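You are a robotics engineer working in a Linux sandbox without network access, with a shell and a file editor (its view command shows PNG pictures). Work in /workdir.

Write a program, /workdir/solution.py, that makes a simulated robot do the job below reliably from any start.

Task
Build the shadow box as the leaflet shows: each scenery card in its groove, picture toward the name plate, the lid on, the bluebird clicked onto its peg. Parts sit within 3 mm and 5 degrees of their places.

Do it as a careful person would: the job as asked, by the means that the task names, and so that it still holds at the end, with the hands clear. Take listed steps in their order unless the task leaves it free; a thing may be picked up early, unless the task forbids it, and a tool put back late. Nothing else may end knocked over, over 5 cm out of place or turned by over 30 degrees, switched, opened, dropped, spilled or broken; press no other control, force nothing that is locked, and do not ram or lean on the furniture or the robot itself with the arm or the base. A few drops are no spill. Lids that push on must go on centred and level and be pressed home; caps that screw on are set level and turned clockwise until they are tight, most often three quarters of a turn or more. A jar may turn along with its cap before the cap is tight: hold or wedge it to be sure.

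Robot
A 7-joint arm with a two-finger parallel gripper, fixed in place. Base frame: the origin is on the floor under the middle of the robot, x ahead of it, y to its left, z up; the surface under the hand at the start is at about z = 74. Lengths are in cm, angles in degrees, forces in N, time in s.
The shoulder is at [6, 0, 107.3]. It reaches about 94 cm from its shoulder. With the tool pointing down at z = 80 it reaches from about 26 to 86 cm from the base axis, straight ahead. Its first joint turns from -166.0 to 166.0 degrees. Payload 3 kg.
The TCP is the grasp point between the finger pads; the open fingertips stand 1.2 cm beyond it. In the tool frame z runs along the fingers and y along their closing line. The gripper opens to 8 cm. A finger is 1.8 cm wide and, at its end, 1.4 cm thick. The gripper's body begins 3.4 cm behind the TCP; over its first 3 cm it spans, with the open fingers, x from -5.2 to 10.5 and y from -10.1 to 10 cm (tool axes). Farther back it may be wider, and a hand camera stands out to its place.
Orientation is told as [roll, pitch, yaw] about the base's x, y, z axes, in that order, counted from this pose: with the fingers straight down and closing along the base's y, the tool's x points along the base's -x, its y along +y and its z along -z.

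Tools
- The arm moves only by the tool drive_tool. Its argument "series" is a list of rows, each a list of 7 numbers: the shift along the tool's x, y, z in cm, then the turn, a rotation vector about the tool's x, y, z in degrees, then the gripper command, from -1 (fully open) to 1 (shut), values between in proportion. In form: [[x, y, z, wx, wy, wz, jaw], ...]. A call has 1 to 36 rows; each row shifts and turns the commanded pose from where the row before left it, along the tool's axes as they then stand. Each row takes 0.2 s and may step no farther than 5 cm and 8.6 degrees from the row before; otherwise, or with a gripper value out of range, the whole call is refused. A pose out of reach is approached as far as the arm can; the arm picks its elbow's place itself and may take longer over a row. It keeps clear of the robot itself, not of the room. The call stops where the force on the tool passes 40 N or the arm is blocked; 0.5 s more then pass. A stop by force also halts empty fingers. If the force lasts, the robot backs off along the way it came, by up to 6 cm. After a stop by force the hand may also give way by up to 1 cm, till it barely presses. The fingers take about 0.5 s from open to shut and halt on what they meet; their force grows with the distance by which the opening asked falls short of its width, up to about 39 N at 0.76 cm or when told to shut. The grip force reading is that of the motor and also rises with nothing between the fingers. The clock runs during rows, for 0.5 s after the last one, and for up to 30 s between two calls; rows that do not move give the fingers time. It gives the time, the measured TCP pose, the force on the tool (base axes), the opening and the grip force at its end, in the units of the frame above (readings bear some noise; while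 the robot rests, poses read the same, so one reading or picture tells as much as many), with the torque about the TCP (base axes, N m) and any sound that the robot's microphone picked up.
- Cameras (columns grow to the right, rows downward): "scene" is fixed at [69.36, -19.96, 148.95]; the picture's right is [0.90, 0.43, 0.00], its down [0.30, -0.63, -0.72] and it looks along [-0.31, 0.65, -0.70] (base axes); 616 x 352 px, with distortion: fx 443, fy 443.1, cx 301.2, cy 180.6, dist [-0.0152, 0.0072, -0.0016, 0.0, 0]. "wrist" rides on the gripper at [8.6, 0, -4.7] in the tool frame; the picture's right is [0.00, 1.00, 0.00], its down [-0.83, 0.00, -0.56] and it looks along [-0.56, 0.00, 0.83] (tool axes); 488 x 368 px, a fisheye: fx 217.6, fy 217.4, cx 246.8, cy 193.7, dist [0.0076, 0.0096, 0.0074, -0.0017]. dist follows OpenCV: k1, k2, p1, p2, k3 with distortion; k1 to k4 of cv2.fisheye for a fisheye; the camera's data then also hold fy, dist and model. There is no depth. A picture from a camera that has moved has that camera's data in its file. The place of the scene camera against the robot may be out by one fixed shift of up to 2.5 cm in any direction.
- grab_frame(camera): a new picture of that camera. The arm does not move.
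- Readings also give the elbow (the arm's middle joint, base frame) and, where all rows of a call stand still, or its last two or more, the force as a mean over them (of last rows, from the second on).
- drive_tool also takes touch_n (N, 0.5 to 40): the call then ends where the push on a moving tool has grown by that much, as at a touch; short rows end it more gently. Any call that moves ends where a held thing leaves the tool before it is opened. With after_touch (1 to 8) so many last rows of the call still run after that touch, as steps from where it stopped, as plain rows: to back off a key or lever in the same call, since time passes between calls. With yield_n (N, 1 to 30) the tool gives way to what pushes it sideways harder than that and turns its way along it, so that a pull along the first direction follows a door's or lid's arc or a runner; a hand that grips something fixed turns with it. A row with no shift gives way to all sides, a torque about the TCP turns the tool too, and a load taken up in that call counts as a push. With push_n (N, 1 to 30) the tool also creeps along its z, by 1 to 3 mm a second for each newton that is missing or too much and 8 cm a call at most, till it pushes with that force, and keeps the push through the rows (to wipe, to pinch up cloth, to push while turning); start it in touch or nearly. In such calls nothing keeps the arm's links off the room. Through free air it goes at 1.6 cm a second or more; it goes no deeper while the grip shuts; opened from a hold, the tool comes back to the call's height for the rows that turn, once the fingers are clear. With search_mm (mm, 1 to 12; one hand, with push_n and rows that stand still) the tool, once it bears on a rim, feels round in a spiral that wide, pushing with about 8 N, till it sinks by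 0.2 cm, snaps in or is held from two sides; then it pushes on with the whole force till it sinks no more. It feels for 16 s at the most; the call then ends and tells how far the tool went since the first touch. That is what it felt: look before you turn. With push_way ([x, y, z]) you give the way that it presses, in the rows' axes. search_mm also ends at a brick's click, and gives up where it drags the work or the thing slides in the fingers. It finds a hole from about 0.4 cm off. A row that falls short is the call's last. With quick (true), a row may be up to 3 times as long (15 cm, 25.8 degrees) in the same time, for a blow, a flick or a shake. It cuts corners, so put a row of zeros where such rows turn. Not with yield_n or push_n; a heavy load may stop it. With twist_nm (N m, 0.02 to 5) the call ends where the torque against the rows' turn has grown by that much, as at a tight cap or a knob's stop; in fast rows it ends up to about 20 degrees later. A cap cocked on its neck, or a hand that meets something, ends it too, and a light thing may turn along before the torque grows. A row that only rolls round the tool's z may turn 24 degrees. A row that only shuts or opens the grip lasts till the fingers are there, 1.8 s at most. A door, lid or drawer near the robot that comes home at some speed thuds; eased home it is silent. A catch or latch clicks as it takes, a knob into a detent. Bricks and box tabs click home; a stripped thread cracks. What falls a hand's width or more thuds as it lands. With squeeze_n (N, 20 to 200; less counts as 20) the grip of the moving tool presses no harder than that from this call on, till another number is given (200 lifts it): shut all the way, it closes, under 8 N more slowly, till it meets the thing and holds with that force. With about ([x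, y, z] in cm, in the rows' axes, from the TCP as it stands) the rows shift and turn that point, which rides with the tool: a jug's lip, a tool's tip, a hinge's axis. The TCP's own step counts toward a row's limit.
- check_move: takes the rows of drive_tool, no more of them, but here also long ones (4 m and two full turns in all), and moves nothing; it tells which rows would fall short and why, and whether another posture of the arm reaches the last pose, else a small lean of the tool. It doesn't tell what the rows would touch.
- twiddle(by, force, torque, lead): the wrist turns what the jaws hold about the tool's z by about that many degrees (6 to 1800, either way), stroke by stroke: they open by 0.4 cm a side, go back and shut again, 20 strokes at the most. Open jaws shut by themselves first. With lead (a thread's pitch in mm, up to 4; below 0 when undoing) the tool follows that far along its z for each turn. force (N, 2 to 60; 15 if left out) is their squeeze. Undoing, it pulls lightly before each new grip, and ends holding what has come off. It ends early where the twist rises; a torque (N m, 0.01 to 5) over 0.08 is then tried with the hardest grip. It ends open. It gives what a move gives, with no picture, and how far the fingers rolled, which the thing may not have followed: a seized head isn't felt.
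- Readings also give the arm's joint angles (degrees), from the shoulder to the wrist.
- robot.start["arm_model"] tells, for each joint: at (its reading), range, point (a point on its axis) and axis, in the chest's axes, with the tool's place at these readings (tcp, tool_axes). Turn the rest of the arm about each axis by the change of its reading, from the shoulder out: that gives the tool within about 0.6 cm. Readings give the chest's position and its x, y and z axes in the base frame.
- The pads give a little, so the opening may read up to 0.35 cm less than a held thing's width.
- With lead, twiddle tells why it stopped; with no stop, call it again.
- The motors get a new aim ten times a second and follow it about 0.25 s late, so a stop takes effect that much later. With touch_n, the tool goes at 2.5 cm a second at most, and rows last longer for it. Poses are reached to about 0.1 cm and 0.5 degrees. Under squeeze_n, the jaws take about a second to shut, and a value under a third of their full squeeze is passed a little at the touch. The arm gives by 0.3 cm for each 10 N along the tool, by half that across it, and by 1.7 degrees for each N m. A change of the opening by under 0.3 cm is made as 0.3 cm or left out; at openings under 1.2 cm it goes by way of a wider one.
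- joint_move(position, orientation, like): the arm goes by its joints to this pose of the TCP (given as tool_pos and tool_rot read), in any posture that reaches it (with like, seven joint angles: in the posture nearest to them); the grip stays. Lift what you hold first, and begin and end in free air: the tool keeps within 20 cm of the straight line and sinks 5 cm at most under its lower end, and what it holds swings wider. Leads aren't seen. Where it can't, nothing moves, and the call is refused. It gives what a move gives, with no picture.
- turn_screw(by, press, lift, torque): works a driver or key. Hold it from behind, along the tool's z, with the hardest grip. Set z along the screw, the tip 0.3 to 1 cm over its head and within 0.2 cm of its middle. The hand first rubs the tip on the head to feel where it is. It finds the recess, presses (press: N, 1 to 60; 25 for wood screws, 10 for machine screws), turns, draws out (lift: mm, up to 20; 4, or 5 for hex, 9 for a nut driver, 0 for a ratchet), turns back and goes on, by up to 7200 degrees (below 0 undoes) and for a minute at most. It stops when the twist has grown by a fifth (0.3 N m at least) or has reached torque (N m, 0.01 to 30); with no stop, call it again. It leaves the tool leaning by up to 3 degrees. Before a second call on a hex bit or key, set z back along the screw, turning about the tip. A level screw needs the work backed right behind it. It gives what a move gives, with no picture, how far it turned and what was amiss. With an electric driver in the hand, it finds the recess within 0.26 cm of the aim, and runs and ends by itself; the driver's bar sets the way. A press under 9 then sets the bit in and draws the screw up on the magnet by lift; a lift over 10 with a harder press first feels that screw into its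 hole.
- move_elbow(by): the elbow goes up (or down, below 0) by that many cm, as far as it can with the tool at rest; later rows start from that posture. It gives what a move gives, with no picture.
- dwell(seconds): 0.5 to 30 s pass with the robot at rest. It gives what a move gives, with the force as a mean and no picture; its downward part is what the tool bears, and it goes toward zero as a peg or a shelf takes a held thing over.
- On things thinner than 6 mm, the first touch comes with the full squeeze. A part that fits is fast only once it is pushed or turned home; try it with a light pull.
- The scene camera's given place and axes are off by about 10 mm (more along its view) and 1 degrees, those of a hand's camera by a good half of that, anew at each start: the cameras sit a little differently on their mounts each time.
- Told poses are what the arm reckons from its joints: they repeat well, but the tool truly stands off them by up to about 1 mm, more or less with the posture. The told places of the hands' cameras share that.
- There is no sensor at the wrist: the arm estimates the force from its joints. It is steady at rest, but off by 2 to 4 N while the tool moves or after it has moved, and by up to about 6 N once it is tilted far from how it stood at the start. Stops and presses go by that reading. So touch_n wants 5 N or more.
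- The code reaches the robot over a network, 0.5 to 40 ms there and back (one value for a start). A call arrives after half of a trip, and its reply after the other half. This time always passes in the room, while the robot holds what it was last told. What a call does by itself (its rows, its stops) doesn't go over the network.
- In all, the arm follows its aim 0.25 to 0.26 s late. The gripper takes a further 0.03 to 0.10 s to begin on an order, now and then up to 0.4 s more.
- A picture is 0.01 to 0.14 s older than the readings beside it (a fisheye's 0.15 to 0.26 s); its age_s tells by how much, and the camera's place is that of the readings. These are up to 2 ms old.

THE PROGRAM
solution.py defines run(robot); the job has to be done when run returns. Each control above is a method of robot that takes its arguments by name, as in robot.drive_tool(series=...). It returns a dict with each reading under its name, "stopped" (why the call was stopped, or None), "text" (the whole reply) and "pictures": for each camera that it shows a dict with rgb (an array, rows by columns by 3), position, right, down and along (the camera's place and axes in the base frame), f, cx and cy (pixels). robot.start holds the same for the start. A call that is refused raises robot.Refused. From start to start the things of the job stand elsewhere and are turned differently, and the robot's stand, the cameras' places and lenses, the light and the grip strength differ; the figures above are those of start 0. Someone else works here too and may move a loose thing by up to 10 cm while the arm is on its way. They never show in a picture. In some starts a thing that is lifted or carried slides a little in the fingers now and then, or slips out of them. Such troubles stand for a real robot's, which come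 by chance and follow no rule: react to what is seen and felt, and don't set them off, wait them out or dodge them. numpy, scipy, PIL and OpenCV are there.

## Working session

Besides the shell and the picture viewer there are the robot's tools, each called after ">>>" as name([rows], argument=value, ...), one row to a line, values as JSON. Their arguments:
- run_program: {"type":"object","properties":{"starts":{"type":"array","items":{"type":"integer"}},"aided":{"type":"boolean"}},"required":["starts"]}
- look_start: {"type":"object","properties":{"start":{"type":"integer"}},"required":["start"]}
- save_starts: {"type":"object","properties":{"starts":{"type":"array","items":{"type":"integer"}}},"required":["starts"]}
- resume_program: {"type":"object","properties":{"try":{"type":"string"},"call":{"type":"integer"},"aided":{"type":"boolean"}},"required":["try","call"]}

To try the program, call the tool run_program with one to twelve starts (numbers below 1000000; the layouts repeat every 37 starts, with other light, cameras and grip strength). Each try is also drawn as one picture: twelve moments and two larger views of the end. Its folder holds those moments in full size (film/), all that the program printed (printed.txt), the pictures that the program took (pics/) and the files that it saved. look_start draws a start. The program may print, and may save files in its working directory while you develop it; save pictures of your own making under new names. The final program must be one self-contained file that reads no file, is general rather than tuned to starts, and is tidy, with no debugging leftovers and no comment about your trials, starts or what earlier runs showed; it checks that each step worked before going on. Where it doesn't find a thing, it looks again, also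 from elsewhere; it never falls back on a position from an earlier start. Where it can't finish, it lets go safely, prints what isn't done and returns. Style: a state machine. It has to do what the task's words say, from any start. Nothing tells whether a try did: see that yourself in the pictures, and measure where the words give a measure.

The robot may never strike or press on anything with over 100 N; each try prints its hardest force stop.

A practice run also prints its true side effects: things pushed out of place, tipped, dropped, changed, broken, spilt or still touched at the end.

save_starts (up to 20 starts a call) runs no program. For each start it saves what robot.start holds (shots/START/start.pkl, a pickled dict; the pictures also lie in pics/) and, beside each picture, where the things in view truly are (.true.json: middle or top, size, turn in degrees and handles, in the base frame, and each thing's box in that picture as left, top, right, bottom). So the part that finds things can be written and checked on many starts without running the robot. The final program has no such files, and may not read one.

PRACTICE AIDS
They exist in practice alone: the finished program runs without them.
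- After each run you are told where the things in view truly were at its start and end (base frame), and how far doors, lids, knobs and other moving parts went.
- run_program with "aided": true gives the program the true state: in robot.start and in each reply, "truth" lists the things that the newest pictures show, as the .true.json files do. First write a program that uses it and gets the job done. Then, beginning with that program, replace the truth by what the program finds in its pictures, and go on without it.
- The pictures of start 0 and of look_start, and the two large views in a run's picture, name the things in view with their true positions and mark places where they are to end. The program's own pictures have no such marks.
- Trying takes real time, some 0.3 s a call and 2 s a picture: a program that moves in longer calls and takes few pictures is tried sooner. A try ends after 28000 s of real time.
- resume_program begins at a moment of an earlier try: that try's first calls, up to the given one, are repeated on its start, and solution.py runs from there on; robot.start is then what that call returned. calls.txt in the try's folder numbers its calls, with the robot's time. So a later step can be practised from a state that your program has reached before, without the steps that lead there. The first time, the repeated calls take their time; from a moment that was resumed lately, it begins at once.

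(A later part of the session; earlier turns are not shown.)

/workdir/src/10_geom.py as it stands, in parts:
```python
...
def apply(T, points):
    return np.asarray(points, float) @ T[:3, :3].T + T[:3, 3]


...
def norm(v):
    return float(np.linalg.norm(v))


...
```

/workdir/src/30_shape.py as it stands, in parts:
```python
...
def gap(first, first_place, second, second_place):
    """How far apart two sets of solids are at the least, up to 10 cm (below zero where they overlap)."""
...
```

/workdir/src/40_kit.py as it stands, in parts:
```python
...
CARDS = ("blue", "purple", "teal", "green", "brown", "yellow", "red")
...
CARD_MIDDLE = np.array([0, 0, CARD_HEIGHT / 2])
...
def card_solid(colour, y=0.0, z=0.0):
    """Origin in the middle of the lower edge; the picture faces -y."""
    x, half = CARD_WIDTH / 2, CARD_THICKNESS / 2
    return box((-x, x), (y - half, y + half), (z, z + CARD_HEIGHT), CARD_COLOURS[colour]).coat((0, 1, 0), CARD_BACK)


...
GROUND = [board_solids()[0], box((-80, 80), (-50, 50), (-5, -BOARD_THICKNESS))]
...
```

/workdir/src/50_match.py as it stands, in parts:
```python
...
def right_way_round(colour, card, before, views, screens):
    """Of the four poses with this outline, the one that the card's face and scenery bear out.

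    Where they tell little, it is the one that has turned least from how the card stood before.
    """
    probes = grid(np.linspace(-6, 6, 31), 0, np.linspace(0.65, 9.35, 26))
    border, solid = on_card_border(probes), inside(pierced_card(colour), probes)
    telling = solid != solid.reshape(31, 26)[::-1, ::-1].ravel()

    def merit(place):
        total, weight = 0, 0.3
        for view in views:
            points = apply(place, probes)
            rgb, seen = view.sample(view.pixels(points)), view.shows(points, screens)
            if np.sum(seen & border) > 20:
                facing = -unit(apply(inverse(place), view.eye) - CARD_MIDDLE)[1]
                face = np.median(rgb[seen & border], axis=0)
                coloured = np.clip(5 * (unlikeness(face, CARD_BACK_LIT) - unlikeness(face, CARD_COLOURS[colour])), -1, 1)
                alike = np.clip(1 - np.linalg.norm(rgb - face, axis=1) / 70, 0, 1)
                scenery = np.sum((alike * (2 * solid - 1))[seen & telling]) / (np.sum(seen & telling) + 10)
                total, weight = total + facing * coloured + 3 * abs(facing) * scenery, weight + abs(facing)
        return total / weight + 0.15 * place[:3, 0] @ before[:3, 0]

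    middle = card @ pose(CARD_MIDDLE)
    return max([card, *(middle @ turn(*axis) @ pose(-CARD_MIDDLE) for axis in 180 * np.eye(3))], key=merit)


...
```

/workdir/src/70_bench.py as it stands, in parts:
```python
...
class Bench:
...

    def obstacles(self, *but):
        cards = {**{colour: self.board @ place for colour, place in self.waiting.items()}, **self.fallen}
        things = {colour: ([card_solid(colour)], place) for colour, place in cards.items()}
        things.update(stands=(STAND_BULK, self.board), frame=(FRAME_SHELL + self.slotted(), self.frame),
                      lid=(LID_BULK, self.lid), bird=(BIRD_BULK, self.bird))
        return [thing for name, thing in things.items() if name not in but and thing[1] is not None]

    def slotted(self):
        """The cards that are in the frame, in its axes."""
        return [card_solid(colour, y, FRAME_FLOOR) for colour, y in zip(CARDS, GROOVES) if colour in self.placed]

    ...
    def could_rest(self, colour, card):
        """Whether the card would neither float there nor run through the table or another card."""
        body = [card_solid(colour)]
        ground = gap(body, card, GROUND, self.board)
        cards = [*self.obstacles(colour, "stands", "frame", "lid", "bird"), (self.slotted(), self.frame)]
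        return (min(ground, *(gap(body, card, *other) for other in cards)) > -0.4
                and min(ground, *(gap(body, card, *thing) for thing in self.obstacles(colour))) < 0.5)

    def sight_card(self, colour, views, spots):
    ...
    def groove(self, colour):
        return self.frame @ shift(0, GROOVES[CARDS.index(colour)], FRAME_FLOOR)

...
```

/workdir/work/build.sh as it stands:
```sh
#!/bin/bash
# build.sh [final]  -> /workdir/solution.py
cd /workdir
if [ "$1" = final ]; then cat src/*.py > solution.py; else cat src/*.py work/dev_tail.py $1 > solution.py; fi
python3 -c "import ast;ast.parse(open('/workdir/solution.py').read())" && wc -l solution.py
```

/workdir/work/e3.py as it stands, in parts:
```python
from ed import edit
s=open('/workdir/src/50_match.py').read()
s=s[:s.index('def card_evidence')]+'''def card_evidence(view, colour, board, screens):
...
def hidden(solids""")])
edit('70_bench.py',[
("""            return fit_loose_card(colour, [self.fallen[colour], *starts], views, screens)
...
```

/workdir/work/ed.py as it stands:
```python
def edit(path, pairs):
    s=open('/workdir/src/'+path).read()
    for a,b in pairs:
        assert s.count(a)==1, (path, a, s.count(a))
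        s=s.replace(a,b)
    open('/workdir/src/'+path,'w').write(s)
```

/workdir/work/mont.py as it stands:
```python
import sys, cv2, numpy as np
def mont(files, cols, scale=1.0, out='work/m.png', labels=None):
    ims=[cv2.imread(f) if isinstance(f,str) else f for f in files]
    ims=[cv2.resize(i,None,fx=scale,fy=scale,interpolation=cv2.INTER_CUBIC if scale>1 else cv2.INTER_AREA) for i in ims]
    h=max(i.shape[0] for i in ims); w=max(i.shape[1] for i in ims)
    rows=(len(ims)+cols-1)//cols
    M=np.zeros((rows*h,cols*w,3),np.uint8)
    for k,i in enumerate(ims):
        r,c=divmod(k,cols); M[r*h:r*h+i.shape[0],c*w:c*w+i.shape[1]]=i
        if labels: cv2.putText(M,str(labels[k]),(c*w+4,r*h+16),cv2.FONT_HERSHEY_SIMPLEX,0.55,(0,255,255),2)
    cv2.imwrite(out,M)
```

```bash
cd /workdir; sed -n 1,330p src/80_job.py
```

```text
# ---------------------------------------------------------------- the job

PARTS = (*CARDS, "lid", "bird")


class Job:
    """A state machine: each state is a method that returns the next one. A setback leads to recover."""

    TRIES, STEPS = 8, 100  # for each part

    def __init__(self, robot):
        self.robot = robot
        self.arm = Arm(robot)
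        self.bench = Bench(robot, self.arm)
        self.surveyed = False
        self.setbacks, self.steps = Counter(), Counter()
        self.boxed_in = set()  # loose cards that wait until the other cards are out of the way
        self.source = None  # where the tool took its load, and the opening it came in with

    def run(self):
        state = self.survey
        while state:
            task = self.part if self.surveyed else "survey"
            self.steps[task] += 1
            if self.steps[task] == self.STEPS:
                state = self.give_up
            try:
                state = state()
            except (Setback, self.robot.Refused, ValueError) as trouble:
                print(f"{task}: {trouble}")
                self.setbacks[task] += 1
                fallback = self.recover if self.setbacks[task] < self.TRIES else self.give_up
                state = {self.give_up: self.put_down, self.put_down: None, self.withdraw: None}.get(state, fallback)
        missing = [part for part in PARTS if part not in self.bench.placed]
        print("Not done: " + ", ".join(missing) if missing else "The shadow box is built.")

    @property
    def part(self):
        """The part whose turn it is."""
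        left = [part for part in PARTS if part not in self.bench.placed]
        return next(iter([part for part in left if part in CARDS and part not in self.boxed_in] or left), None)

    def next_step(self):
        bench = self.bench
        if self.part in CARDS and bench.load:
            return self.slot_card if by_faces(bench.held) else self.lay_card
        if self.part in CARDS:
            return self.pick_card if self.part in bench.waiting else self.find_card
        if self.part == "lid":
            return self.seat_lid if bench.load else self.pick_lid
        if self.part == "bird":
            return self.peg_bird if bench.load else self.find_bird
        return self.withdraw

    # ---- handling

    def shut_on(self, solids, place, opening, widths, squeeze=200):
        """Shuts the fingers and checks that they meet the width of the thing."""
        arm, bench = self.arm, self.bench
        arm.grip(0, squeeze)
        if not widths[0] < arm.width < widths[1]:
            arm.grip(opening)
            raise Setback("the fingers did not get hold")
        bench.load, bench.held = solids, inverse(arm.tool) @ place
        self.source = arm.tool, opening

    def take(self, solids, place, tool, opening, widths):
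        """Comes down to the tool pose with the fingers at this opening, and shuts them."""
        self.arm.jaw = 1 - opening / 4
        self.arm.move(shift(z=3) @ tool, step=1.5)
        if self.arm.feel(self.arm.slid(tool)):
            raise Setback("the fingers met something")
        self.shut_on(solids, place, opening, widths)

    def let_go(self, opening):
        self.arm.grip(opening)
        self.bench.load = []

    def refit_load(self, shape, view, leeway, least):
        """Brings up to date how the load sits in the fingers, in which it may have slid down."""
        view.screens = view.screens[:1]
        seen = best_of(fit(shape, shift(z=-slide) @ self.arm.tool @ self.bench.held, [view], leeway, (10, 7, 5, 3, 2, 2))
                       for slide in (0, 0.6, 1.2))
        if seen.score > least:
            self.bench.held = inverse(self.arm.tool) @ seen.pose
        return seen.score > least

    def clear_for(self, grip, *but):
        """Whether the hand can come to this grip along its fingers, and from above."""
        hand, back = whole_hand(grip.opening), grip.tool @ shift(z=-4)
        return (self.arm.reaches(grip.tool, back, shift(z=12) @ grip.tool)
                and gap(PALM + WRIST, grip.tool, GROUND, self.bench.board) > 0.5
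                and all(self.bench.room(hand, grip.tool @ shift(z=-z), *but) > least for z, least in ((0, 0.2), (2, 0.3)))
                and self.bench.room(finger_solids(0.2), grip.tool, *but) > 0.2
                and all(self.bench.room(hand, shift(z=z) @ back) > 0.3 for z in (0, 4)))

    def first_in_reach(self, grips):
        return next((grip for grip in islice(grips, 14) if self.bench.can_go(grip.tool)), None)

    # ---- finding things, at the start and after a setback

    def survey(self):
        bench = self.bench
        bench.mount, bench.frame, bench.lid, bench.bird, bench.waiting = np.eye(4), None, None, None, {}
        bench.board = search_board([View(picture) for picture in self.robot.start["pictures"].values()])
        if self.setbacks["survey"] > 1:
            bench.board = search_board(bench.sweep())
        views = bench.overview(self.fresh_spin("survey"))
        bench.find_board(views)
        bench.balance(views)
        bench.search_frame(views)
        bench.calibrate()
        for view in views:
            view.mount = bench.mount
        bench.track_board(views)
        bench.sort_cards(CARDS, [shift(x, y) for x, y in STANDS])
        self.surveyed = True
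        bench.search_lid(views, [0])
        bench.spot_bird(views)
        return self.next_step

    def fresh_spin(self, step):
        """Each new try looks from another side."""
        return (0, -45, -135, 45, -90)[self.setbacks[step] % 5]

    def recover(self):
        """Gets the hand clear, and finds the board, the frame, the lid and the bird anew."""
        arm, bench = self.arm, self.bench
        if bench.load and arm.width < SHUT:
            bench.load = []
            if self.part in CARDS:
                card = arm.tool @ bench.held
                below = flat(*apply(card, CARD_MIDDLE)[:2], bench.board[2, 3], yaw_of(card))
                bench.fallen[self.part] = below @ turn(x=90) @ pose(-CARD_MIDDLE)
        arm.move(arm.tool @ shift(z=-2 * (not bench.load)), step=0.7)
        arm.rise(4)
        if not self.surveyed:
            return self.survey
        bench.go(shift(z=1) @ arm.tool)
        if not bench.load:
            arm.jaw = -1.0
        views = bench.overview(self.fresh_spin(self.part))
        bench.track_board(views)
        if "lid" in bench.placed:
            bench.search_lid(views, [LID_SEAT])
            bench.frame = bench.frame_under_lid()
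        else:
            bench.search_frame(views)
            if not (bench.load and self.part == "lid"):
                bench.search_lid(views, [0, LID_SEAT] if self.part == "lid" else [0])
        if self.part and not (bench.load and self.part == "bird"):
            bench.spot_bird(views)
        return self.next_step

    def give_up(self):
        """Puts back what is in the hand."""
        if self.bench.load:
            tool, opening = self.source
            self.bench.go(shift(z=3) @ tool)
            self.arm.feel(tool, step=0.3)
            self.let_go(opening)
        return self.withdraw

    def put_down(self):
        """Lets go of the load right here, on whatever is under it."""
        arm = self.arm
        if arm.width > SHUT:
            arm.feel(shift(z=TABLE_LEVEL + 2 - arm.tool[2, 3]) @ arm.tool)
        self.let_go(min(arm.width + 2, 8))
        return self.withdraw

    def withdraw(self):
        self.arm.rise(6)
        self.bench.go(shift(z=1) @ self.arm.tool)
        return None

    # ---- the cards

    def plain_grip(self, spin):
        """Straight down on the middle of the upper edge; deeper on the card that has no window and no neighbour."""
        depth = 2.0 if self.part == "blue" and not self.bench.placed else 0.7
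        return CARD_TOP @ shift(z=-depth) @ turn(z=spin) @ FLIP

    def choose_stand_grip(self, card):
        """The plainest grip that is in reach: how the fingers tip the card, and the tool's pose on it."""
        arm, bench, colour = self.arm, self.bench, self.part
        near, groove = np.sign(apply(inverse(card), arm.shoulder)), bench.groove(colour)
        spins = sorted((0, 180), key=lambda spin: max(abs(arm.roll(T @ self.plain_grip(spin))) for T in (card, groove)))
        for (tip, offset, lean), spin in product(STAND_GRIPS, spins):
            tipped, grip = turn(x=-near[1] * tip), self.plain_grip(spin)
            if lean:
                grip = CARD_TOP @ shift(x=near[0] * offset, z=-0.3) @ turn(y=near[0] * lean) @ turn(z=spin) @ FLIP
            tool = card @ tipped @ grip
            if (arm.reaches(tool, shift(z=14.5) @ tool) and bench.room(whole_hand(2.4), tool, colour) > 0.55
                    and bench.can_go(tool, shift(z=14.5) @ tool, groove @ self.plain_grip(spin))):
                return tipped, grip
        raise Setback("the card is out of reach")

    def pick_card(self):
        arm, bench, colour = self.arm, self.bench, self.part
        card = bench.board @ bench.waiting[colour]
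        tipped, grip = self.choose_stand_grip(card)
        near = np.sign(apply(inverse(card), arm.shoulder)[1])
        arm.jaw = -1.0
        views = [bench.look_from(card @ shift(y=near * 6.5, z=8) @ grip)]
        arm.move(card @ shift(y=near * 2.5, z=7) @ grip)
        views.append(bench.look())
        screens = bench.obstacles(colour, "stands")
        seen = fit(CARD_SHAPES[colour], card, views, (1, 0.1, 0.05, 3, 0.05, 1), (6, 4, 3, 2, 2), screens)
        if seen.score < 0.55:
            bench.fallen[colour] = bench.board @ bench.waiting.pop(colour)
            raise Setback("the card is not in its stand")
        names = [colour, *(name for name in bench.waiting if name != colour)]
        costs = face_costs(seen.pose, names, views, screens)
        if costs[1, 0] < costs[0, 0] - 0.2:
            bench.waiting[colour] = bench.waiting[colour] @ turn(z=180)
            raise Setback("the card faces the other way")
        if costs[0, 0] > costs[0].min() + 0.1:
            bench.sort_cards(list(bench.waiting), list(bench.waiting.values()))
            raise Setback("another card is in this stand")
        card = upright(seen.pose) @ tipped
        self.take([card_solid(colour)], card, card @ grip, 2.4, CARD_FACES)
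        bench.held = centred(bench.held)
        del bench.waiting[colour]
        arm.move(card @ shift(z=2.2) @ inverse(card) @ arm.tool, step=0.5)
        return self.slot_card

    def regrip_card(self):
        """Stands the card on the mat, loose between the fingers, and takes it anew by the plain grip."""
        arm, bench, colour = self.arm, self.bench, self.part
        plain = self.plain_grip(spin_of(bench.held))
        ends = arm.tool[:3, 3], bench.frame[:3, 3]

        def bother(spot):
            return sum(norm(spot[:3, 3] - end) for end in ends) / 10 + abs(arm.roll(spot @ plain)) / 60

        def suits(spot):
            tools = spot @ inverse(bench.held), spot @ plain
            return (np.all(np.abs(apply(inverse(bench.board) @ spot, corners_of(bench.load))[:, :2])
                           < (BOARD_LENGTH / 2 - 1, BOARD_WIDTH / 2 - 1))
                    and all(arm.stretch(T) < 66 and abs(arm.roll(T)) < 135 for T in tools)
                    and bench.room(bench.load, spot) > 2.5 and all(bench.room(whole_hand(NARROW), T) > 1.5 for T in tools)
                    and bench.can_go(tools[0]))

        spots = sorted((spot @ turn(z=yaw) for spot in bench.mat_spots(4) for yaw in range(0, 360, 30)), key=bother)
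        spot = next(filter(suits, spots), None)
        if spot is None:
            raise Setback("there is no room to stand the card")
        bench.go(shift(z=3) @ spot @ inverse(bench.held))
        touched = arm.feel(shift(z=-4.5) @ arm.tool, step=0.3)
        spot = upright(arm.tool @ bench.held)
        if not touched or spot[2, 3] - bench.board[2, 3] > 2.4:
            raise Setback("the card does not stand on the mat")
        spot[2, 3] = bench.board[2, 3]
        source = self.source
        bench.fallen[colour] = spot
        self.let_go(NARROW)
        arm.move(spot @ plain, step=1)
        self.shut_on([card_solid(colour)], spot, NARROW, CARD_FACES)
        bench.held, self.source = centred(bench.held), source
        del bench.fallen[colour]
        return self.slot_card

    def slot_card(self):
        arm, bench, colour = self.arm, self.bench, self.part
        depth = FRAME_HEIGHT - FRAME_FLOOR

        def tool_for(height):
            return shift(z=height) @ bench.groove(colour) @ inverse(bench.held)

        def height():
            return (arm.tool @ bench.held)[2, 3] - bench.groove(colour)[2, 3]

        if not is_plain(bench.held):
            return self.regrip_card
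        view = bench.look_from(tool_for(depth + 3) @ shift(x=-4))
        bench.track_frame(view)
        view.screens = []
        seen = fit_held_card(view, arm.tool @ bench.held, colour)
        if seen.score > 0.5:
            bench.held = inverse(arm.tool) @ seen.pose
        if not is_plain(bench.held):
            return self.regrip_card
        arm.move(tool_for(depth + 1.8), step=2)
        bench.track_frame(bench.look())
        if arm.feel(*(arm.slid(tool_for(depth + z), bench.held[:3, 3]) for z in (1.5, -1.2)), force=10, step=0.25):
            arm.seek(3)
            if height() > depth - 1.0:
                raise Setback("the card does not go in")
        middle = apply(bench.held, CARD_MIDDLE)
        if arm.feel(arm.slid(tool_for(0.1), middle), force=10) and height() > 2.4:
            arm.rise(depth + 1 - height())
            return self.regrip_card
        bench.fallen[colour] = bench.groove(colour)
        self.let_go(NARROW)
        arm.rise(8)
        return self.check_card

    def check_card(self):
        """Looks from the name plate's side for the card's picture, down in its groove."""
        arm, bench, colour = self.arm, self.bench, self.part
        above, groove = arm.tool, bench.groove(colour)
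        screens = [(FRAME.solids + bench.slotted(), bench.frame)]
        for forward in (6, 4, 8):
            arm.move(pose(-forward * bench.frame[:3, 1]) @ above)
            view = bench.look()
            seen = fit(CARD_SHAPES[colour], groove, [view], (0.1, 0.05, 0.5, 0.3, 0.3, 0.3), (4, 3, 2), screens)
            front, back = face_costs(groove, [colour], [view])[:, 0]
            if seen.score > 0.5 and abs(difference(groove, seen.pose)[2]) < 0.4 and front < back:
                return self.card_done()
        raise Setback("the card is not in its groove")

    def card_done(self):
        del self.bench.fallen[self.part]
        self.bench.placed.append(self.part)
        return self.next_step

    # ---- a card that has got loose

    def find_card(self):
        bench, colour = self.bench, self.part
        self.arm.jaw = -1.0
        bench.search_card(colour, self.fresh_spin(colour))
        card = bench.fallen[colour]
        miss = difference(bench.groove(colour), card)
        if norm(miss[:3]) < 0.4 and norm(miss[3:]) < 4:
            return self.card_done()
        for x, y in STANDS:
```

```bash
cd /workdir; sed -n 330,640p src/80_job.py; cat work/dev_tail.py work/x_drop.py work/t32.py
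```

```text
        for x, y in STANDS:
            miss = difference(bench.board @ shift(x, y), card)
            if abs(miss[0]) < 3 and norm(miss[1:3]) < 0.5 and lean_of(card) < 5:
                bench.waiting[colour] = inverse(bench.board) @ upright(bench.fallen.pop(colour))
                return self.pick_card
        return self.lift_card

    def free_face_grips(self, card):
        """The grips by the faces that have room, and that lead on to the groove."""
        arm, bench, colour = self.arm, self.bench, self.part
        return (grip for grip in face_grips(colour, card)
                if arm.reaches(bench.groove(colour) @ self.plain_grip(spin_of(grip.held)))
                and gap(PALM + WRIST, np.eye(4), [card_solid(colour)], grip.held) > 0.3
                and gap(finger_solids(grip.opening), grip.tool, GROUND, bench.board) > 0.15
                and self.clear_for(grip, colour) and bench.room(whole_hand(0.2), swung(card, grip), colour) > 0.2)

    def lift_card(self):
        """Takes the loose card by its faces, if there is room for that."""
        arm, bench, colour = self.arm, self.bench, self.part
        card = bench.fallen[colour]
        grip = self.first_in_reach(self.free_face_grips(card))
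        if grip is None:
            return self.pinch_card
        arm.jaw = 1 - grip.opening / 4
        bench.go(grip.tool @ shift(z=-4))
        if arm.feel(grip.tool @ shift(z=-2), grip.tool):
            raise Setback("the fingers met something")
        arm.grip(0, 20)
        if arm.width > grip.width + 0.3:
            arm.grip(grip.opening)
            raise Setback("there is more than the card between the fingers")
        arm.move(swung(card, grip), step=0.5)
        self.shut_on([card_solid(colour)], arm.tool @ grip.held, grip.opening, CARD_FACES)
        self.source = grip.tool, grip.opening
        del bench.fallen[colour]
        arm.rise(3)
        return self.slot_card

    def pinch_card(self):
        """Lifts the lying card by one of its borders."""
        arm, bench, colour = self.arm, self.bench, self.part
        card = bench.fallen[colour]
        free = (grip for grip in border_pinches(colour, card, bench.board)
                if gap(PALM + WRIST, grip.tool, [card_solid(colour)], card) > 0.3 and self.clear_for(grip, colour))
        grip = self.first_in_reach(free)
        if grip is None:
            if colour in self.boxed_in or not bench.waiting:
                raise Setback("there is no way to take the card")
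            self.boxed_in.add(colour)
            return self.next_step
        arm.jaw = 1 - grip.opening / 4
        bench.go(grip.tool @ shift(z=-4))
        arm.move(grip.tool @ shift(z=-1.8), step=1)
        arm.feel(arm.slid(grip.tool @ shift(z=-1)), arm.slid(shift(z=-0.4) @ grip.tool), force=6, step=0.15)
        if arm.tool[2, 3] > grip.tool[2, 3] + 0.4:
            raise Setback("the fingers met something")
        self.shut_on([card_solid(colour)], card, grip.opening, (grip.width - 0.35, grip.width + 0.3), 20)
        del bench.fallen[colour]
        arm.rise(4)
        return self.lay_card

    def lay_card(self):
        """Lays the pinched card on top of the frame, where the fingers can get at its faces."""
        arm, bench, colour = self.arm, self.bench, self.part
        opening, choices = self.source[1], []

        def tool_over(perch):
            tool = perch @ inverse(bench.held)
            return next((shift(z=z) @ tool for z in np.arange(0.2, 1.5, 0.1)
                         if bench.room(whole_hand(opening), shift(z=z) @ tool) > 0.1), None)

        for index, perch in enumerate(perches(bench.frame, arm.tool @ bench.held)):
            tool = tool_over(perch)
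            grip = tool is not None and arm.reaches(tool, shift(z=6) @ tool) and next(self.free_face_grips(perch), None)
            if grip:
                choices.append((grip.cost + tool[2, 3] + abs(arm.roll(tool)) / 200, index, tool, perch))
        for _, _, tool, perch in sorted(choices):
            if bench.can_go(tool) and self.first_in_reach(self.free_face_grips(perch)):
                break
        else:
            raise Setback("there is no way to lay the card on the frame")
        frame = bench.frame
        bench.track_frame(bench.look_from(shift(z=5) @ tool))
        tool, perch = (bench.frame @ inverse(frame) @ T for T in (tool, perch))
        arm.move(shift(z=1.5) @ tool, step=1)
        arm.feel(arm.slid(tool), step=0.25)
        bench.fallen[colour] = perch
        self.let_go(opening)
        arm.move(arm.tool @ shift(z=-3), step=0.7)
        return self.find_card

    # ---- the lid

    def lid_seat(self):
        """Of the two ways round that the held lid can go on, the one that suits the arm."""
        seats = [self.bench.frame @ shift(z=LID_SEAT) @ turn(z=flip) for flip in (0, 180)]
        return min(seats, key=lambda seat: abs(self.arm.roll(seat @ inverse(self.bench.held))))

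    def choose_lid_grip(self):
        """A grip on the lid's block, across or along it, and the width that goes with it."""
        arm, bench = self.arm, self.bench
        choices = []
        for spin, lean in product((90, 270, 0, 180), (0, 14, -14, 26, -26)):
            grip = shift(z=abs(lean) / 70) @ LID_GRIP @ turn(z=spin) @ FLIP @ turn(y=lean)
            width, tool = 2.2 if spin % 180 else 4.8, bench.lid @ grip
            seats = [bench.frame @ shift(z=LID_SEAT + 8) @ turn(z=flip) @ grip for flip in (0, 180)]
            if arm.reaches(tool, shift(z=14.5) @ tool) and any(map(arm.reaches, seats)):
                room = min(bench.room(whole_hand(width + 2.4), shift(z=z) @ tool, "lid") for z in (0, 5))
                if room > 0.5:
                    merit = min(room, 2.5) - abs(arm.roll(tool)) / 200 - width / 5 - abs(lean) / 10
                    choices.append((merit, grip, width))
        if not choices:
            raise Setback("the lid is out of reach")
        return max(choices, key=lambda choice: choice[0])[1:]

    def pick_lid(self):
        arm, bench = self.arm, self.bench
        grip, width = self.choose_lid_grip()
        arm.jaw = -1.0
        bench.track_lid(bench.look_from(shift(z=13) @ bench.lid @ grip))
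        arm.move(shift(z=5) @ bench.lid @ grip, step=2)
        bench.track_lid(bench.look())
        self.take(LID.solids, bench.lid, bench.lid @ grip, width + 2.4, (width - 0.4, width + 0.3))
        bench.lid = None
        arm.rise(3)
        return self.seat_lid

    def seat_lid(self):
        arm, bench = self.arm, self.bench

        def tool_for(height):
            return shift(z=height) @ self.lid_seat() @ inverse(bench.held)

        def height():
            return (arm.tool @ bench.held)[2, 3] - self.lid_seat()[2, 3]

        def refit(view):
            if not self.refit_load(LID, view, (0.5, 0.5, 0.5, 5, 5, 5), 0.5):
                raise Setback("the lid does not sit in the fingers as it did")

        refit(bench.look_from(tool_for(8)))
        bench.track_frame(bench.look())
        arm.move(tool_for(2.5), step=2)
        refit(bench.look())
        arm.feel(*(arm.slid(tool_for(z), bench.held[:3, 3]) for z in (1.6, -1.0)), step=0.25)
        if height() > 0.4:
            refit(bench.look())
        if height() > 0.4:
            arm.seek(4)
        if height() > 0.4:
            raise Setback("the lid does not go on")
        arm.press(20)
        bench.lid = self.lid_seat()
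        self.let_go(arm.width + 2)
        arm.rise(9)
        bench.track_lid(bench.look())
        miss = difference(self.lid_seat(), bench.lid)
        if abs(miss[2]) > 0.35 or norm(miss[3:5]) > 1.5:
            raise Setback("the lid is not level on the frame")
        bench.frame = bench.frame_under_lid()
        bench.placed.append("lid")
        return self.next_step

    # ---- the bird

    def bird_seat(self):
        return flat(*apply(self.bench.lid, (0, 0, LID_BLOCK)), yaw_of(self.bench.frame_under_lid()))

    def find_bird(self):
        self.arm.jaw = -1.0
        self.bench.search_bird()
        return self.pick_bird if lean_of(self.bench.bird) < 20 else self.pinch_bird

    def pinch_bird(self):
        arm, bench = self.arm, self.bench
        choices = []
        for grip in bird_pinches(bench.bird, bench.board):
            room = min(bench.room(whole_hand(grip.opening), shift(z=z) @ grip.tool, "bird") for z in (0, 5, 10))
            if room > 0.7 and arm.reaches(grip.tool, shift(z=15) @ grip.tool):
                strain = abs(arm.roll(grip.tool)) / 150 + max(arm.stretch(grip.tool) - 64, 0) / 4
                choices.append(grip._replace(cost=grip.cost - min(room, 3) / 2 + strain))
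        choices.sort(key=lambda grip: grip.cost)
        grip = self.first_in_reach(choices)
        if grip is None:
            raise Setback("the bird is out of reach")
        view = bench.look_from(shift(z=5) @ grip.tool)
        seen = fit(BIRD, bench.bird, [view], (0.3, 0.3, 0.1, 3, 3, 3), (6, 4, 3, 2, 2), bench.obstacles("bird"))
        if seen.score < 0.5:
            raise Setback("the bird is not where it was")
        self.take(BIRD.solids, bench.bird, grip.tool, grip.opening, grip.width)
        bench.bird = None
        arm.rise(4)
        return self.set_down_bird

    def set_down_bird(self):
        """Stands the bird on a free part of the mat, or, where this grip cannot, lays it there."""
        arm, bench = self.arm, self.bench
        self.refit_load(BIRD, bench.look(), (0.3, 0.3, 0.3, 8, 8, 8), 0.5)
        rest = standing(bench.held)
        if rest is None:
            bird = arm.tool @ bench.held
            rest = resting(turn(z=-yaw_of(bird)) @ pose(axes=bird[:3, :3]), bench.held)
        grip = rest @ inverse(bench.held)

        def bother(spot):
            crosswise = abs(np.cross(spot[:3, 0], unit(spot[:3, 3] - arm.shoulder))[2])
            return (5 * crosswise + abs(arm.roll(spot @ grip)) / 150 + abs(arm.stretch(spot @ grip) - 55) / 10
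                    - min(norm(spot[:2, 3] - bench.frame[:2, 3]), 30) / 4)

        def suits(spot):
            return (arm.reaches(spot @ grip) and bench.room(BIRD_BULK, spot) > 5
                    and bench.room(whole_hand(7.5), spot @ grip) > 1.5 and bench.can_go(spot @ grip))

        spots = sorted((spot @ turn(z=yaw) for spot in bench.mat_spots(8) for yaw in range(0, 360, 15)), key=bother)
        spot = next(filter(suits, spots), None)
        if spot is None:
            raise Setback("there is no room to set the bird down")
        bench.go(shift(z=3) @ spot @ grip)
        arm.feel(arm.slid(spot @ grip), step=0.3)
        if arm.tool[2, 3] - (spot @ grip)[2, 3] > 1.6:
            raise Setback("something is in the way on the mat")
        bench.expect_bird(arm.tool @ bench.held)
        self.let_go(7.5)
        arm.rise(5)
        return self.find_bird

    def pick_bird(self):
        """Takes the standing bird from above by its flat sides."""
        arm, bench = self.arm, self.bench
        bird = upright(bench.bird)
        grips = [BIRD_GRIP @ turn(z=spin) @ FLIP for spin in (0, 180)]
        grip = min(grips, key=lambda g: max(100, *(abs(arm.roll(T @ g)) for T in (bird, bench.frame))))
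        if bench.room(whole_hand(4), bird @ grip, "bird") < 0.5:
            raise Setback("there is no room to take the bird")
        view = bench.look_from(shift(z=5) @ bird @ grip)
        seen = fit(BIRD, bird, [view], (0.5, 0.5, 0.05, 0.1, 0.1, 5), (6, 4, 3, 2, 2))
        if seen.score < 0.5:
            raise Setback("the bird is not where it was")
        bird = upright(seen.pose)
        self.take(BIRD.solids, bird, bird @ grip, 4, (1.0, 1.7))
        bench.held, bench.bird = centred(bench.held), None
        if norm(difference(self.bird_seat(), bird)[:3]) < 0.5:
            return self.press_bird
        arm.rise(3)
        return self.peg_bird

    def peg_bird(self):
        arm, bench = self.arm, self.bench

        def tool_for(height):
            return shift(z=height) @ self.bird_seat() @ inverse(bench.held)

        def correct(view):
            bench.track_lid(view)
            self.refit_load(BIRD, view, (0.02, 0.02, 0.3, 0.3, 2, 0.3), 0.45)

        def on_peg():
            return arm.heard("snap", "click") or difference(self.bird_seat(), arm.tool @ bench.held)[2] < 0.65

        if not by_faces(bench.held) or lean_of(bench.held @ FLIP) > 15:
            return self.set_down_bird
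        correct(bench.look_from(tool_for(7)))
        arm.move(tool_for(2.6), step=2)
        correct(bench.look())
        arm.sounds.clear()
        arm.feel(*(arm.slid(tool_for(z), bench.held[:3, 3]) for z in (1.6, -0.6)), step=0.2)
        if not on_peg():
            arm.seek(4)
        if not on_peg():
            raise Setback("the socket does not find the peg")
        return self.press_bird

    def press_bird(self):
        arm, bench = self.arm, self.bench
        askew = difference(self.bird_seat(), arm.tool @ bench.held)[5]
        if abs(askew) > 2:
            arm.move(arm.tool @ turn(z=askew))
        for force in (16, 24, 32):
            if not arm.heard("snap", "click"):
                arm.press(force)
        arm.press(8)
        bench.expect_bird(self.bird_seat())
        self.let_go(4)
        arm.rise(8)
        return self.check_bird

    def check_bird(self):
        arm, bench = self.arm, self.bench
        spin = arm.spin_and_tilt(arm.tool)[0]
        views = [bench.look_from(arm.gaze(apply(bench.bird, (0, 0, 2)), 18, spin, sideways)) for sideways in (20, -20)]
        bench.track_lid(views[-1])
        seen = fit(BIRD, self.bird_seat(), views, (0.3, 0.3, 0.3, 3, 3, 5), (6, 4, 3, 2, 2))
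        miss = difference(self.bird_seat(), seen.pose)
        if seen.score < 0.5 or norm(miss[:3]) > 0.3 or norm(miss[3:]) > 5 or not arm.heard("snap", "click"):
            raise Setback("the bird is not clicked onto its peg")
        bench.placed.append("bird")
        return self.next_step


def run(robot):
    Job(robot).run()


# ======================= development only
import pickle, sys, time, traceback, base64
np.set_printoptions(suppress=True, linewidth=200, precision=2)
LOG = dict(calls=[], views=[], fits=[], states=[])
VERBOSE = 2
RESUME = None
def _where(depth=2):
    f = sys._getframe(depth); out = []
    while f and len(out) < 3:
        n = f.f_code.co_name
        if n not in ('drive', 'follow', '<genexpr>', '<listcomp>', 'call', 'best_of', 'look', 'look_from', 'run', 'go', 'move') and not n.startswith('_'): out.append(n)
        if n == 'run': break
        f = f.f_back
    return '<'.join(out)
class Rec:
    def __init__(s, r):
        s._r = r; s.start = r.start; s.Refused = r.Refused; s.n = 0
    def __getattr__(s, name):
        fn = getattr(s._r, name)
        def call(**k):
            out = fn(**k); s.n += 1
            LOG['calls'].append((name, k, dict(out), _where()))
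            if name == 'grab_frame': pass
            elif name == 'check_move':
                print(f'#{s.n} check_move', _where(), out['text'][:200])
            else:
                o = {a: b for a, b in k.items() if a != 'series'}
                print(f"#{s.n} {out['time_s']:.0f}s {_where()} {len(k.get('series', []))}r {o or ''} p{out['tool_pos']} r{out['tool_rot']} F{out['contact_force']} w{out['width']} q7 {out['joint angles'][6]}", (out['stopped'] or '')[:90], 'HEARD ' + str(out['heard']) if 'heard' in out else '')
            return out
        return call
_look0 = Bench.look
def _look(self, *a, **k):
    v = _look0(self, *a, **k); v.index = len(LOG['views'])
    LOG['views'].append(dict(call=len(LOG['calls']) - 1, where=_where(), mount=v.mount, gains=self.gains, tool=self.arm.tool, width=self.arm.width, board=self.board, frame=self.frame, lid=self.lid, bird=self.bird, waiting=dict(self.waiting), placed=list(self.placed), held=self.held if self.load else None))
    return v
Bench.look = _look
_fit0 = fit
def fit(shape, start, views, *a, **k):
    s = _fit0(shape, start, views, *a, **k)
    name = next((n for n, v in globals().items() if v is shape), None) or next((c for c, v in CARD_SHAPES.items() if v is shape), None) or next(('whole ' + c for c, v in WHOLE_CARD_SHAPES.items() if v is shape), None) or 'held'
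    idx = [getattr(v, 'index', -1) for v in views]
    if not name.startswith('ROUGH'):
        LOG['fits'].append(dict(name=name, start=start, pose=s.pose, score=s.score, count=s.count, views=idx, mount=views[0].mount, where=_where()))
        print(f'  fit {name} v{idx} {_where()} at {s.pose[:3, 3]} yaw {yaw_of(s.pose):.2f} lean {lean_of(s.pose):.2f} moved {difference(start, s.pose)} score {s.score:.2f} n {s.count}')
    return s
_fhc0 = fit_held_card
def fit_held_card(view, card, colour):
    s = _fhc0(view, card, colour); print('   HELD', difference(card, s.pose), round(s.score, 2)); return s
def _wrap(name):
    f = getattr(Job, name)
    def _state(self):
        b = self.bench
        snap = dict(job={k: v for k, v in vars(self).items() if k not in ('robot', 'arm', 'bench', 'survey')}, arm={k: v for k, v in vars(self.arm).items() if k not in ('robot', 'reading')},
                    bench={k: v for k, v in vars(b).items() if k not in ('robot', 'arm', 'load')}, load=None if not b.load else self.part)
        LOG['states'].append((name, self.robot.n, pickle.dumps(snap)))
        print(f"== [{len(LOG['states']) - 1}] {name} {self.part} @{self.robot.n}")
        try: return f(self)
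        except (Setback, ValueError, self.robot.Refused) as e:
            if not isinstance(e, Setback): traceback.print_exc(file=sys.stdout); e = 'EXC ' + repr(e)
            print('!! SETBACK', name, self.part, e); LOG.setdefault('setbacks', []).append((name, self.part, str(e)[:70])); raise
    setattr(Job, name, _state)
for _n in [n for n in vars(Job) if n.split('_')[-1] in ('card', 'lid', 'bird') and not n.startswith('choose') or n in ('survey', 'recover', 'give_up', 'put_down')]: _wrap(_n)
DROPS = {}
_follow0 = Arm.follow
def _follow(self, poses):
    job = LOG.get('job'); f = sys._getframe(1); names = []
    while f: names.append(f.f_code.co_name); f = f.f_back
    if job and job.bench.load and 'go' in names and len(poses) > 4 and DROPS.get(job.part) and names[names.index('go') + 1:][:2] != ['give_up']:
        share = DROPS[job.part].pop(0); k = max(1, int(len(poses) * share))
        print('DROP', job.part, share); self.drive(self.rows_through(poses[:k]) + [[0.] * 6 + [0.2 if job.part in CARDS else -1.]] * 4 + self.still(6)); raise Setback('dropped on purpose')
    return _follow0(self, poses)
Arm.follow = _follow
def run(robot):
    import io
    rec = Rec(robot); t0 = time.process_time(); real = sys.stdout; sys.stdout = buf = io.StringIO()
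    try:
        if RESUME:
            name, n, blob = RESUME; snap = pickle.loads(base64.b64decode(blob)); rec.n = n
            job = Job.__new__(Job); arm = Arm.__new__(Arm); bench = Bench.__new__(Bench)
            vars(job).update(snap['job'], robot=rec, arm=arm, bench=bench); vars(arm).update(snap['arm'], robot=rec, reading=robot.start); vars(bench).update(snap['bench'], robot=rec, arm=arm)
            L = snap['load']; bench.load = [] if not L else [card_solid(L)] if L in CARDS else LID.solids if L == 'lid' else BIRD.solids
            first = [getattr(job, name)]; survey = job.survey
            job.survey = lambda: first.pop()() if first else survey()
        else:
            job = Job(rec)
        LOG['job'] = job; job.run()
    except Exception:
        traceback.print_exc(file=sys.stdout)
    LOG.pop('job', None); sys.stdout = real; open('trace.txt', 'w').write(buf.getvalue()); print(buf.getvalue().strip().split('\n')[-1][:300])
    print('SETBACKS', LOG.get('setbacks', []), 'heard', [(c[3], c[2]['heard']) for c in LOG['calls'] if 'heard' in c[2]])
    print('cpu %.0f s, calls %d, views %d' % (time.process_time() - t0, rec.n, len(LOG['views'])))
    LOG['start'] = {k: v for k, v in robot.start.items()}
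    for c in LOG['calls']:
        for p in (c[2].get('pictures') or {}).values(): p['rgb'] = cv2.imencode('.png', np.asarray(p['rgb']))[1]
    pickle.dump(LOG, open('log.pkl', 'wb'))
_run1 = run
def run(robot):
    rng = np.random.default_rng(int(abs(sum(robot.start['tool_pos']) * 1000)))
    for c in rng.choice(CARDS[1:], 3, replace=False): DROPS[str(c)] = [float(rng.uniform(0.25, 0.9))]
    print(DROPS); _run1(robot)
from lib import *
ims=[];labs=[]
cases=[]
for name in sys.argv[1:]:
    r=Run(name); seen=set()
    groups=[]
    for f in r.F:
        if f['name'].startswith('whole') and len(f['views'])>1 and 'views_of' in r.V[f['views'][0]]['where'] and (not groups or groups[-1][1]!=f['views']): groups.append((f['name'][6:],f['views'],f['start']))
    for c,idx,before in groups:
        t=r.truth(idx[-1]).get(c+' scenery card'); key=(c,tuple(np.round(t['centre'])),idx[0]//60)
        if key in seen: continue
        seen.add(key); V=[r.view(i) for i in idx]; m=r.V[idx[0]]; board=m['board']
        screens=[(FRAME_SHELL+[card_solid(k,y,FRAME_FLOOR) for k,y in zip(CARDS,GROOVES) if k in m['placed']],m['frame'])]+[([card_solid(k)],board@p) for k,p in m['waiting'].items() if k!=c]
        spot=apply(before,CARD_MIDDLE); t0=time.time()
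        b=Bench(None,None); vars(b).update({k:m[k] for k in ('board','frame','lid','bird','waiting','placed')}); b.fallen={c:flat(*spot,t['yaw']+60)@turn(x=90)@pose(-CARD_MIDDLE)}
        s=b.sight_card(c,V,[spot])
        print(name,c,idx,'truth',t['centre'],t['yaw'],t.get('tilt'),'got',apply(s.pose,CARD_MIDDLE),round(yaw_of(s.pose)),round(lean_of(s.pose)),'back up' if s.pose[2,1]>0 else 'front up',round(s.score,2),s.count,'%.1fs'%(time.time()-t0),flush=True)
        sh=Shape(pierced_card(c),0.3); u=V[0].pixels(apply(s.pose,CARD_MIDDLE)).astype(int); x0=int(np.clip(u[0]-90,0,308)); y0=int(np.clip(u[1]-80,0,208))
        ims.append(draw(V[0],[(sh,s.pose)],2,(x0,y0,x0+180,y0+160))); labs.append(f'{c} {idx[0]}')
mont(ims,5,0.75,'a.png',labs)
```

```bash
cd /workdir/work; cat ed.py; cat > e1.py <<'EOF'
from ed import edit
edit('70_bench.py',[('''        """Whether the card would neither float there nor run through the table or another card."""
        body = [card_solid(colour)]
        ground = gap(body, card, GROUND, self.board)
        cards = [*self.obstacles(colour, "stands", "frame", "lid", "bird"), (self.slotted(), self.frame)]
        return (min(ground, *(gap(body, card, *other) for other in cards)) > -0.4
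                and min(ground, *(gap(body, card, *thing) for thing in self.obstacles(colour))) < 0.5)
''','''        """Whether the card would not float there, nor run through the table or another card, nor be that other."""
        body = [card_solid(colour)]
        ground = gap(body, card, GROUND, self.board)
        others = [place for name, place in self.cards().items() if name != colour]
        others += [self.groove(name) for name in CARDS if name in self.placed]
        return (ground > -0.4 and all(gap(body, card, body, other) > -1.0 for other in others)
                and all(norm(apply(card, CARD_MIDDLE) - apply(other, CARD_MIDDLE)) > 1.2 for other in others)
                and min(ground, *(gap(body, card, *thing) for thing in self.obstacles(colour))) < 0.5)
'''),
('''    def obstacles(self, *but):
        cards = {**{colour: self.board @ place for colour, place in self.waiting.items()}, **self.fallen}
        things = {colour: ([card_solid(colour)], place) for colour, place in cards.items()}
''','''    def cards(self):
        """The poses of the cards that are neither in the frame nor in the hand."""
        return {**{colour: self.board @ place for colour, place in self.waiting.items()}, **self.fallen}

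    def obstacles(self, *but):
        things = {colour: ([card_solid(colour)], place) for colour, place in self.cards().items()}
''')])
edit('50_match.py',[('''        return total / weight + 0.15 * place[:3, 0] @ before[:3, 0]''','''        return total / weight + 0.15 * place[:3, 0] @ before[:3, 0] + 0.3 * place[2, 2]'''),
('''    Where they tell little, it is the one that has turned least from how the card stood before.''','''    Where they tell little, it is the one that is the right way up and has turned least from before.''')])
EOF
python3 e1.py; ./build.sh; python3 t32.py 023_start2 023_start3 023_start7
```

```text
def edit(path, pairs):
    s=open('/workdir/src/'+path).read()
    for a,b in pairs:
        assert s.count(a)==1, (path, a, s.count(a))
        s=s.replace(a,b)
    open('/workdir/src/'+path,'w').write(s)
2164 solution.py
023_start2 purple [20, 21, 22] truth [30.5, 57.9, 79.6] -48.0 22 got [30.4  58.   79.45] -47 22 front up 0.86 496 3.8s
023_start2 purple [26, 27, 28] truth [29.8, 57.2, 79.9] -46.0 7 got [23.9  56.16 81.65] -48 3 back up 0.28 836 4.3s
023_start3 green [30, 31, 32] truth [39.8, 66.7, 79.9] -45.0 1 got [39.74 66.72 79.81] -45 2 front up 0.78 813 4.0s
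023_start3 green [60, 61, 62] truth [39.8, 66.7, 79.9] -45.0 1 got [39.72 66.7  79.85] -45 1 front up 0.67 964 4.1s
023_start7 purple [20, 21, 22] truth [24.7, 49.6, 79.7] -45.0 48 got [24.79 49.64 79.68] -45 47 back up 0.84 594 4.1s
023_start7 purple [26, 27, 28] truth [26.4, 50.9, 79.6] -46.0 49 got [26.44 50.94 79.67] -46 48 back up 0.86 857 4.3s
023_start7 purple [36, 37, 38] truth [47.3, 45.2, 86.7] -47.0 90 got [47.31 45.26 86.74] -47 90 back up 0.86 896 4.7s
023_start7 purple [47, 48, 49] truth [48.9, 46.9, 81.5] 134.0 0 got [48.87 46.85 81.73] 133 1 back up 0.67 540 4.4s
023_start7 brown [65, 66, 67] truth [21.1, 46.8, 75.7] -63.0 105 got [21.06 46.81 75.69] -63 105 back up 0.74 1206 3.9s
023_start7 brown [100, 101, 102] truth [42.2, 40.4, 86.7] -37.0 90 got [42.2  40.49 86.79] -37 90 back up 0.65 1158 4.3s
023_start7 red [119, 120, 121] truth [30.2, 54.8, 76.6] -47.0 90 got [30.24 54.77 76.68] -47 90 back up 0.81 830 3.7s
023_start7 red [124, 125, 126] truth [42.0, 40.5, 86.7] -55.0 90 got [42.   40.57 86.76] -55 91 back up 0.7 1047 4.4s
023_start7 red [153, 154, 155] truth [42.5, 40.6, 86.7] 135.0 90 got [42.5  40.64 86.73] 135 90 back up 0.75 962 4.5s
023_start7 red [159, 160, 161] truth [42.7, 40.8, 86.7] 135.0 90 got [42.7  40.79 86.7 ] 135 89 back up 0.75 952 4.0s
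```

View /workdir/work/a.png

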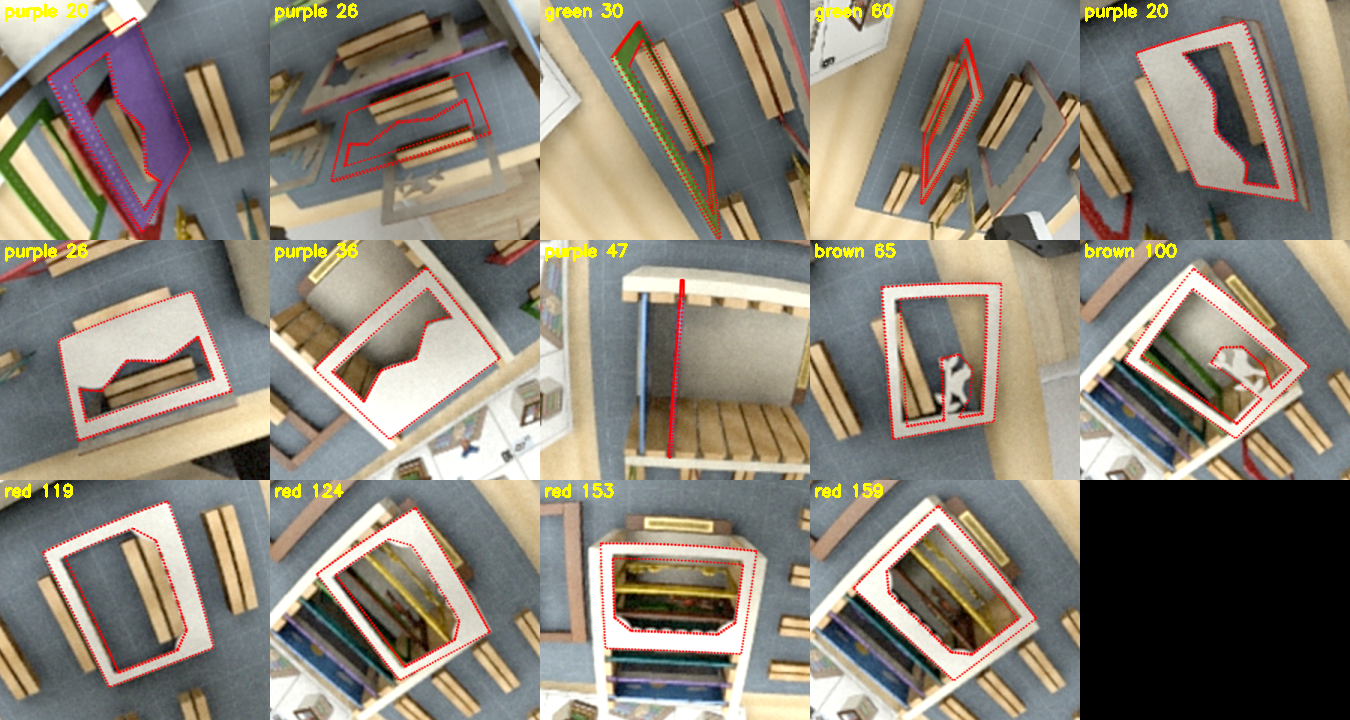

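```bash
cd /workdir/work; cat lib.py; cat tr.sh
```

```text
import sys,pickle,json,glob,time
sys.path.insert(0,'/workdir/work')
for _f in sorted(glob.glob('/workdir/src/*.py')): exec(compile(open(_f).read(),_f,'exec'))
from mont import mont
np.set_printoptions(suppress=True,linewidth=200,precision=2)
def draw(v,items,scale=2,crop=None,gamma=0.75):
    im=(255*np.clip(v.rgb[:,:,::-1]/255,0,1)**gamma).astype(np.uint8); im=cv2.resize(im,None,fx=scale,fy=scale,interpolation=cv2.INTER_CUBIC)
    for sh,T in items:
        P=apply(T,sh.spots[sh.visible(apply(inverse(T),v.eye))]); P=P[v.shows(P)]
        for u in v.pixels(P): cv2.circle(im,tuple(np.round(((u+0.5)*scale-0.5)*8).astype(int)),6,(0,0,255),-1,cv2.LINE_AA,3)
    if crop: im=im[crop[1]*scale:crop[3]*scale,crop[0]*scale:crop[2]*scale]
    return im
def start_truth(i):
    T={}
    for c in ('scene','wrist'):
        for t in json.load(open(f'/workdir/shots/{i%37}/pics/000_{c}.true.json'))['things']: T[t['name']]=t
    bl=T['blue scenery card']; T['B']=flat(*bl['centre'][:2],74.9,bl['yaw'])@shift(34.5,-10.5)
    return T
class Run:
    def __init__(s,name):
        d=sorted(glob.glob(f'/workdir/runs/{name}*'))[0]; s.dir=d; s.L=pickle.load(open(d+'/log.pkl','rb')); s.V=s.L['views']; s.F=s.L['fits']; s.C=s.L['calls']
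    def pic(s,i):
        p=dict(list(s.C[s.V[i]['call']][2]['pictures'].values())[0]); p['rgb']=cv2.imdecode(p['rgb'],1); return p
    def view(s,i,last=False):
        m=s.V[i]; e=s.V[-1] if last else m; v=View(s.pic(i),e['gains']); v.mount=e['mount']; v.screens=[(finger_solids(m['width'],0.3)+palm_solids(0.3),m['tool'])] if v.fisheye else []; v.index=i; v.tool=m['tool']; return v
    def truth(s,i):
        T={}
        for c in [(0,0,s.L['start'])]+s.C[:s.V[i]['call']+1]:
            for t in c[2].get('truth') or []: T[t['name']]=t
        return T
    def sheet(s,idx,cols=4,scale=0.8,out='/workdir/work/a.png',crop=None):
        mont([draw(s.view(i,True),[],1,crop) for i in idx],cols,scale,out,[f"{i} {s.V[i]['where'].split('<')[0]}" for i in idx])
def tool_of(r): return pose(r['tool_pos'],Rotation.from_euler('xyz',r['tool_rot'],degrees=True).as_matrix()@DOWN)
def cmd_errors(r,first=0,last=999):
    aim=tool_of(r.L['start'])
    for n,(name,k,out,w) in enumerate(r.C):
        if name!='drive_tool': continue
        a0=aim
        for row in k['series']: aim=aim@nudge(np.array(row[:6]))
        T=tool_of(out)
        if out['stopped']: aim=T
        if first<=n<=last: print(n+1,w[:22].ljust(22),'move',difference(a0,aim).round(2),'err',difference(aim,T).round(2),np.array(out['joint angles']))
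#!/bin/bash
# tr.sh RUN FROM_PATTERN LINES : condensed trace
awk -v p="$2" '$0 ~ p {f=1} f' $(ls -d /workdir/runs/$1* | head -1)/trace.txt | grep -v "check_move\|overview<\|views_of<\|s recover \|rise<recover" | awk '/fit whole.*fitted/{ if ($(NF-2)>best) {best=$(NF-2); line=$0}; next} /fit (FRAME|LID|BOARD)/ && !/track_/ {next} {if (line!="") print line; line=""; best=0; print}' | sed -e 's/fitted<fit_loose_card<sighting//' -e "s/stopped in row \([0-9]*\): the force on the tool changed.*/TOUCH@\1/" -e "s/'touch_n'/t/" -e "s/'squeeze_n'/sq/" | cut -c1-200 | head -${3:-60}
```

```bash
cd /workdir/work; sed -i 's/apply(other, CARD_MIDDLE)) > 1.2 for other/apply(other, CARD_MIDDLE)) > 0.6 for other/' ../src/70_bench.py; ./build.sh
```

```text
2164 solution.py
```

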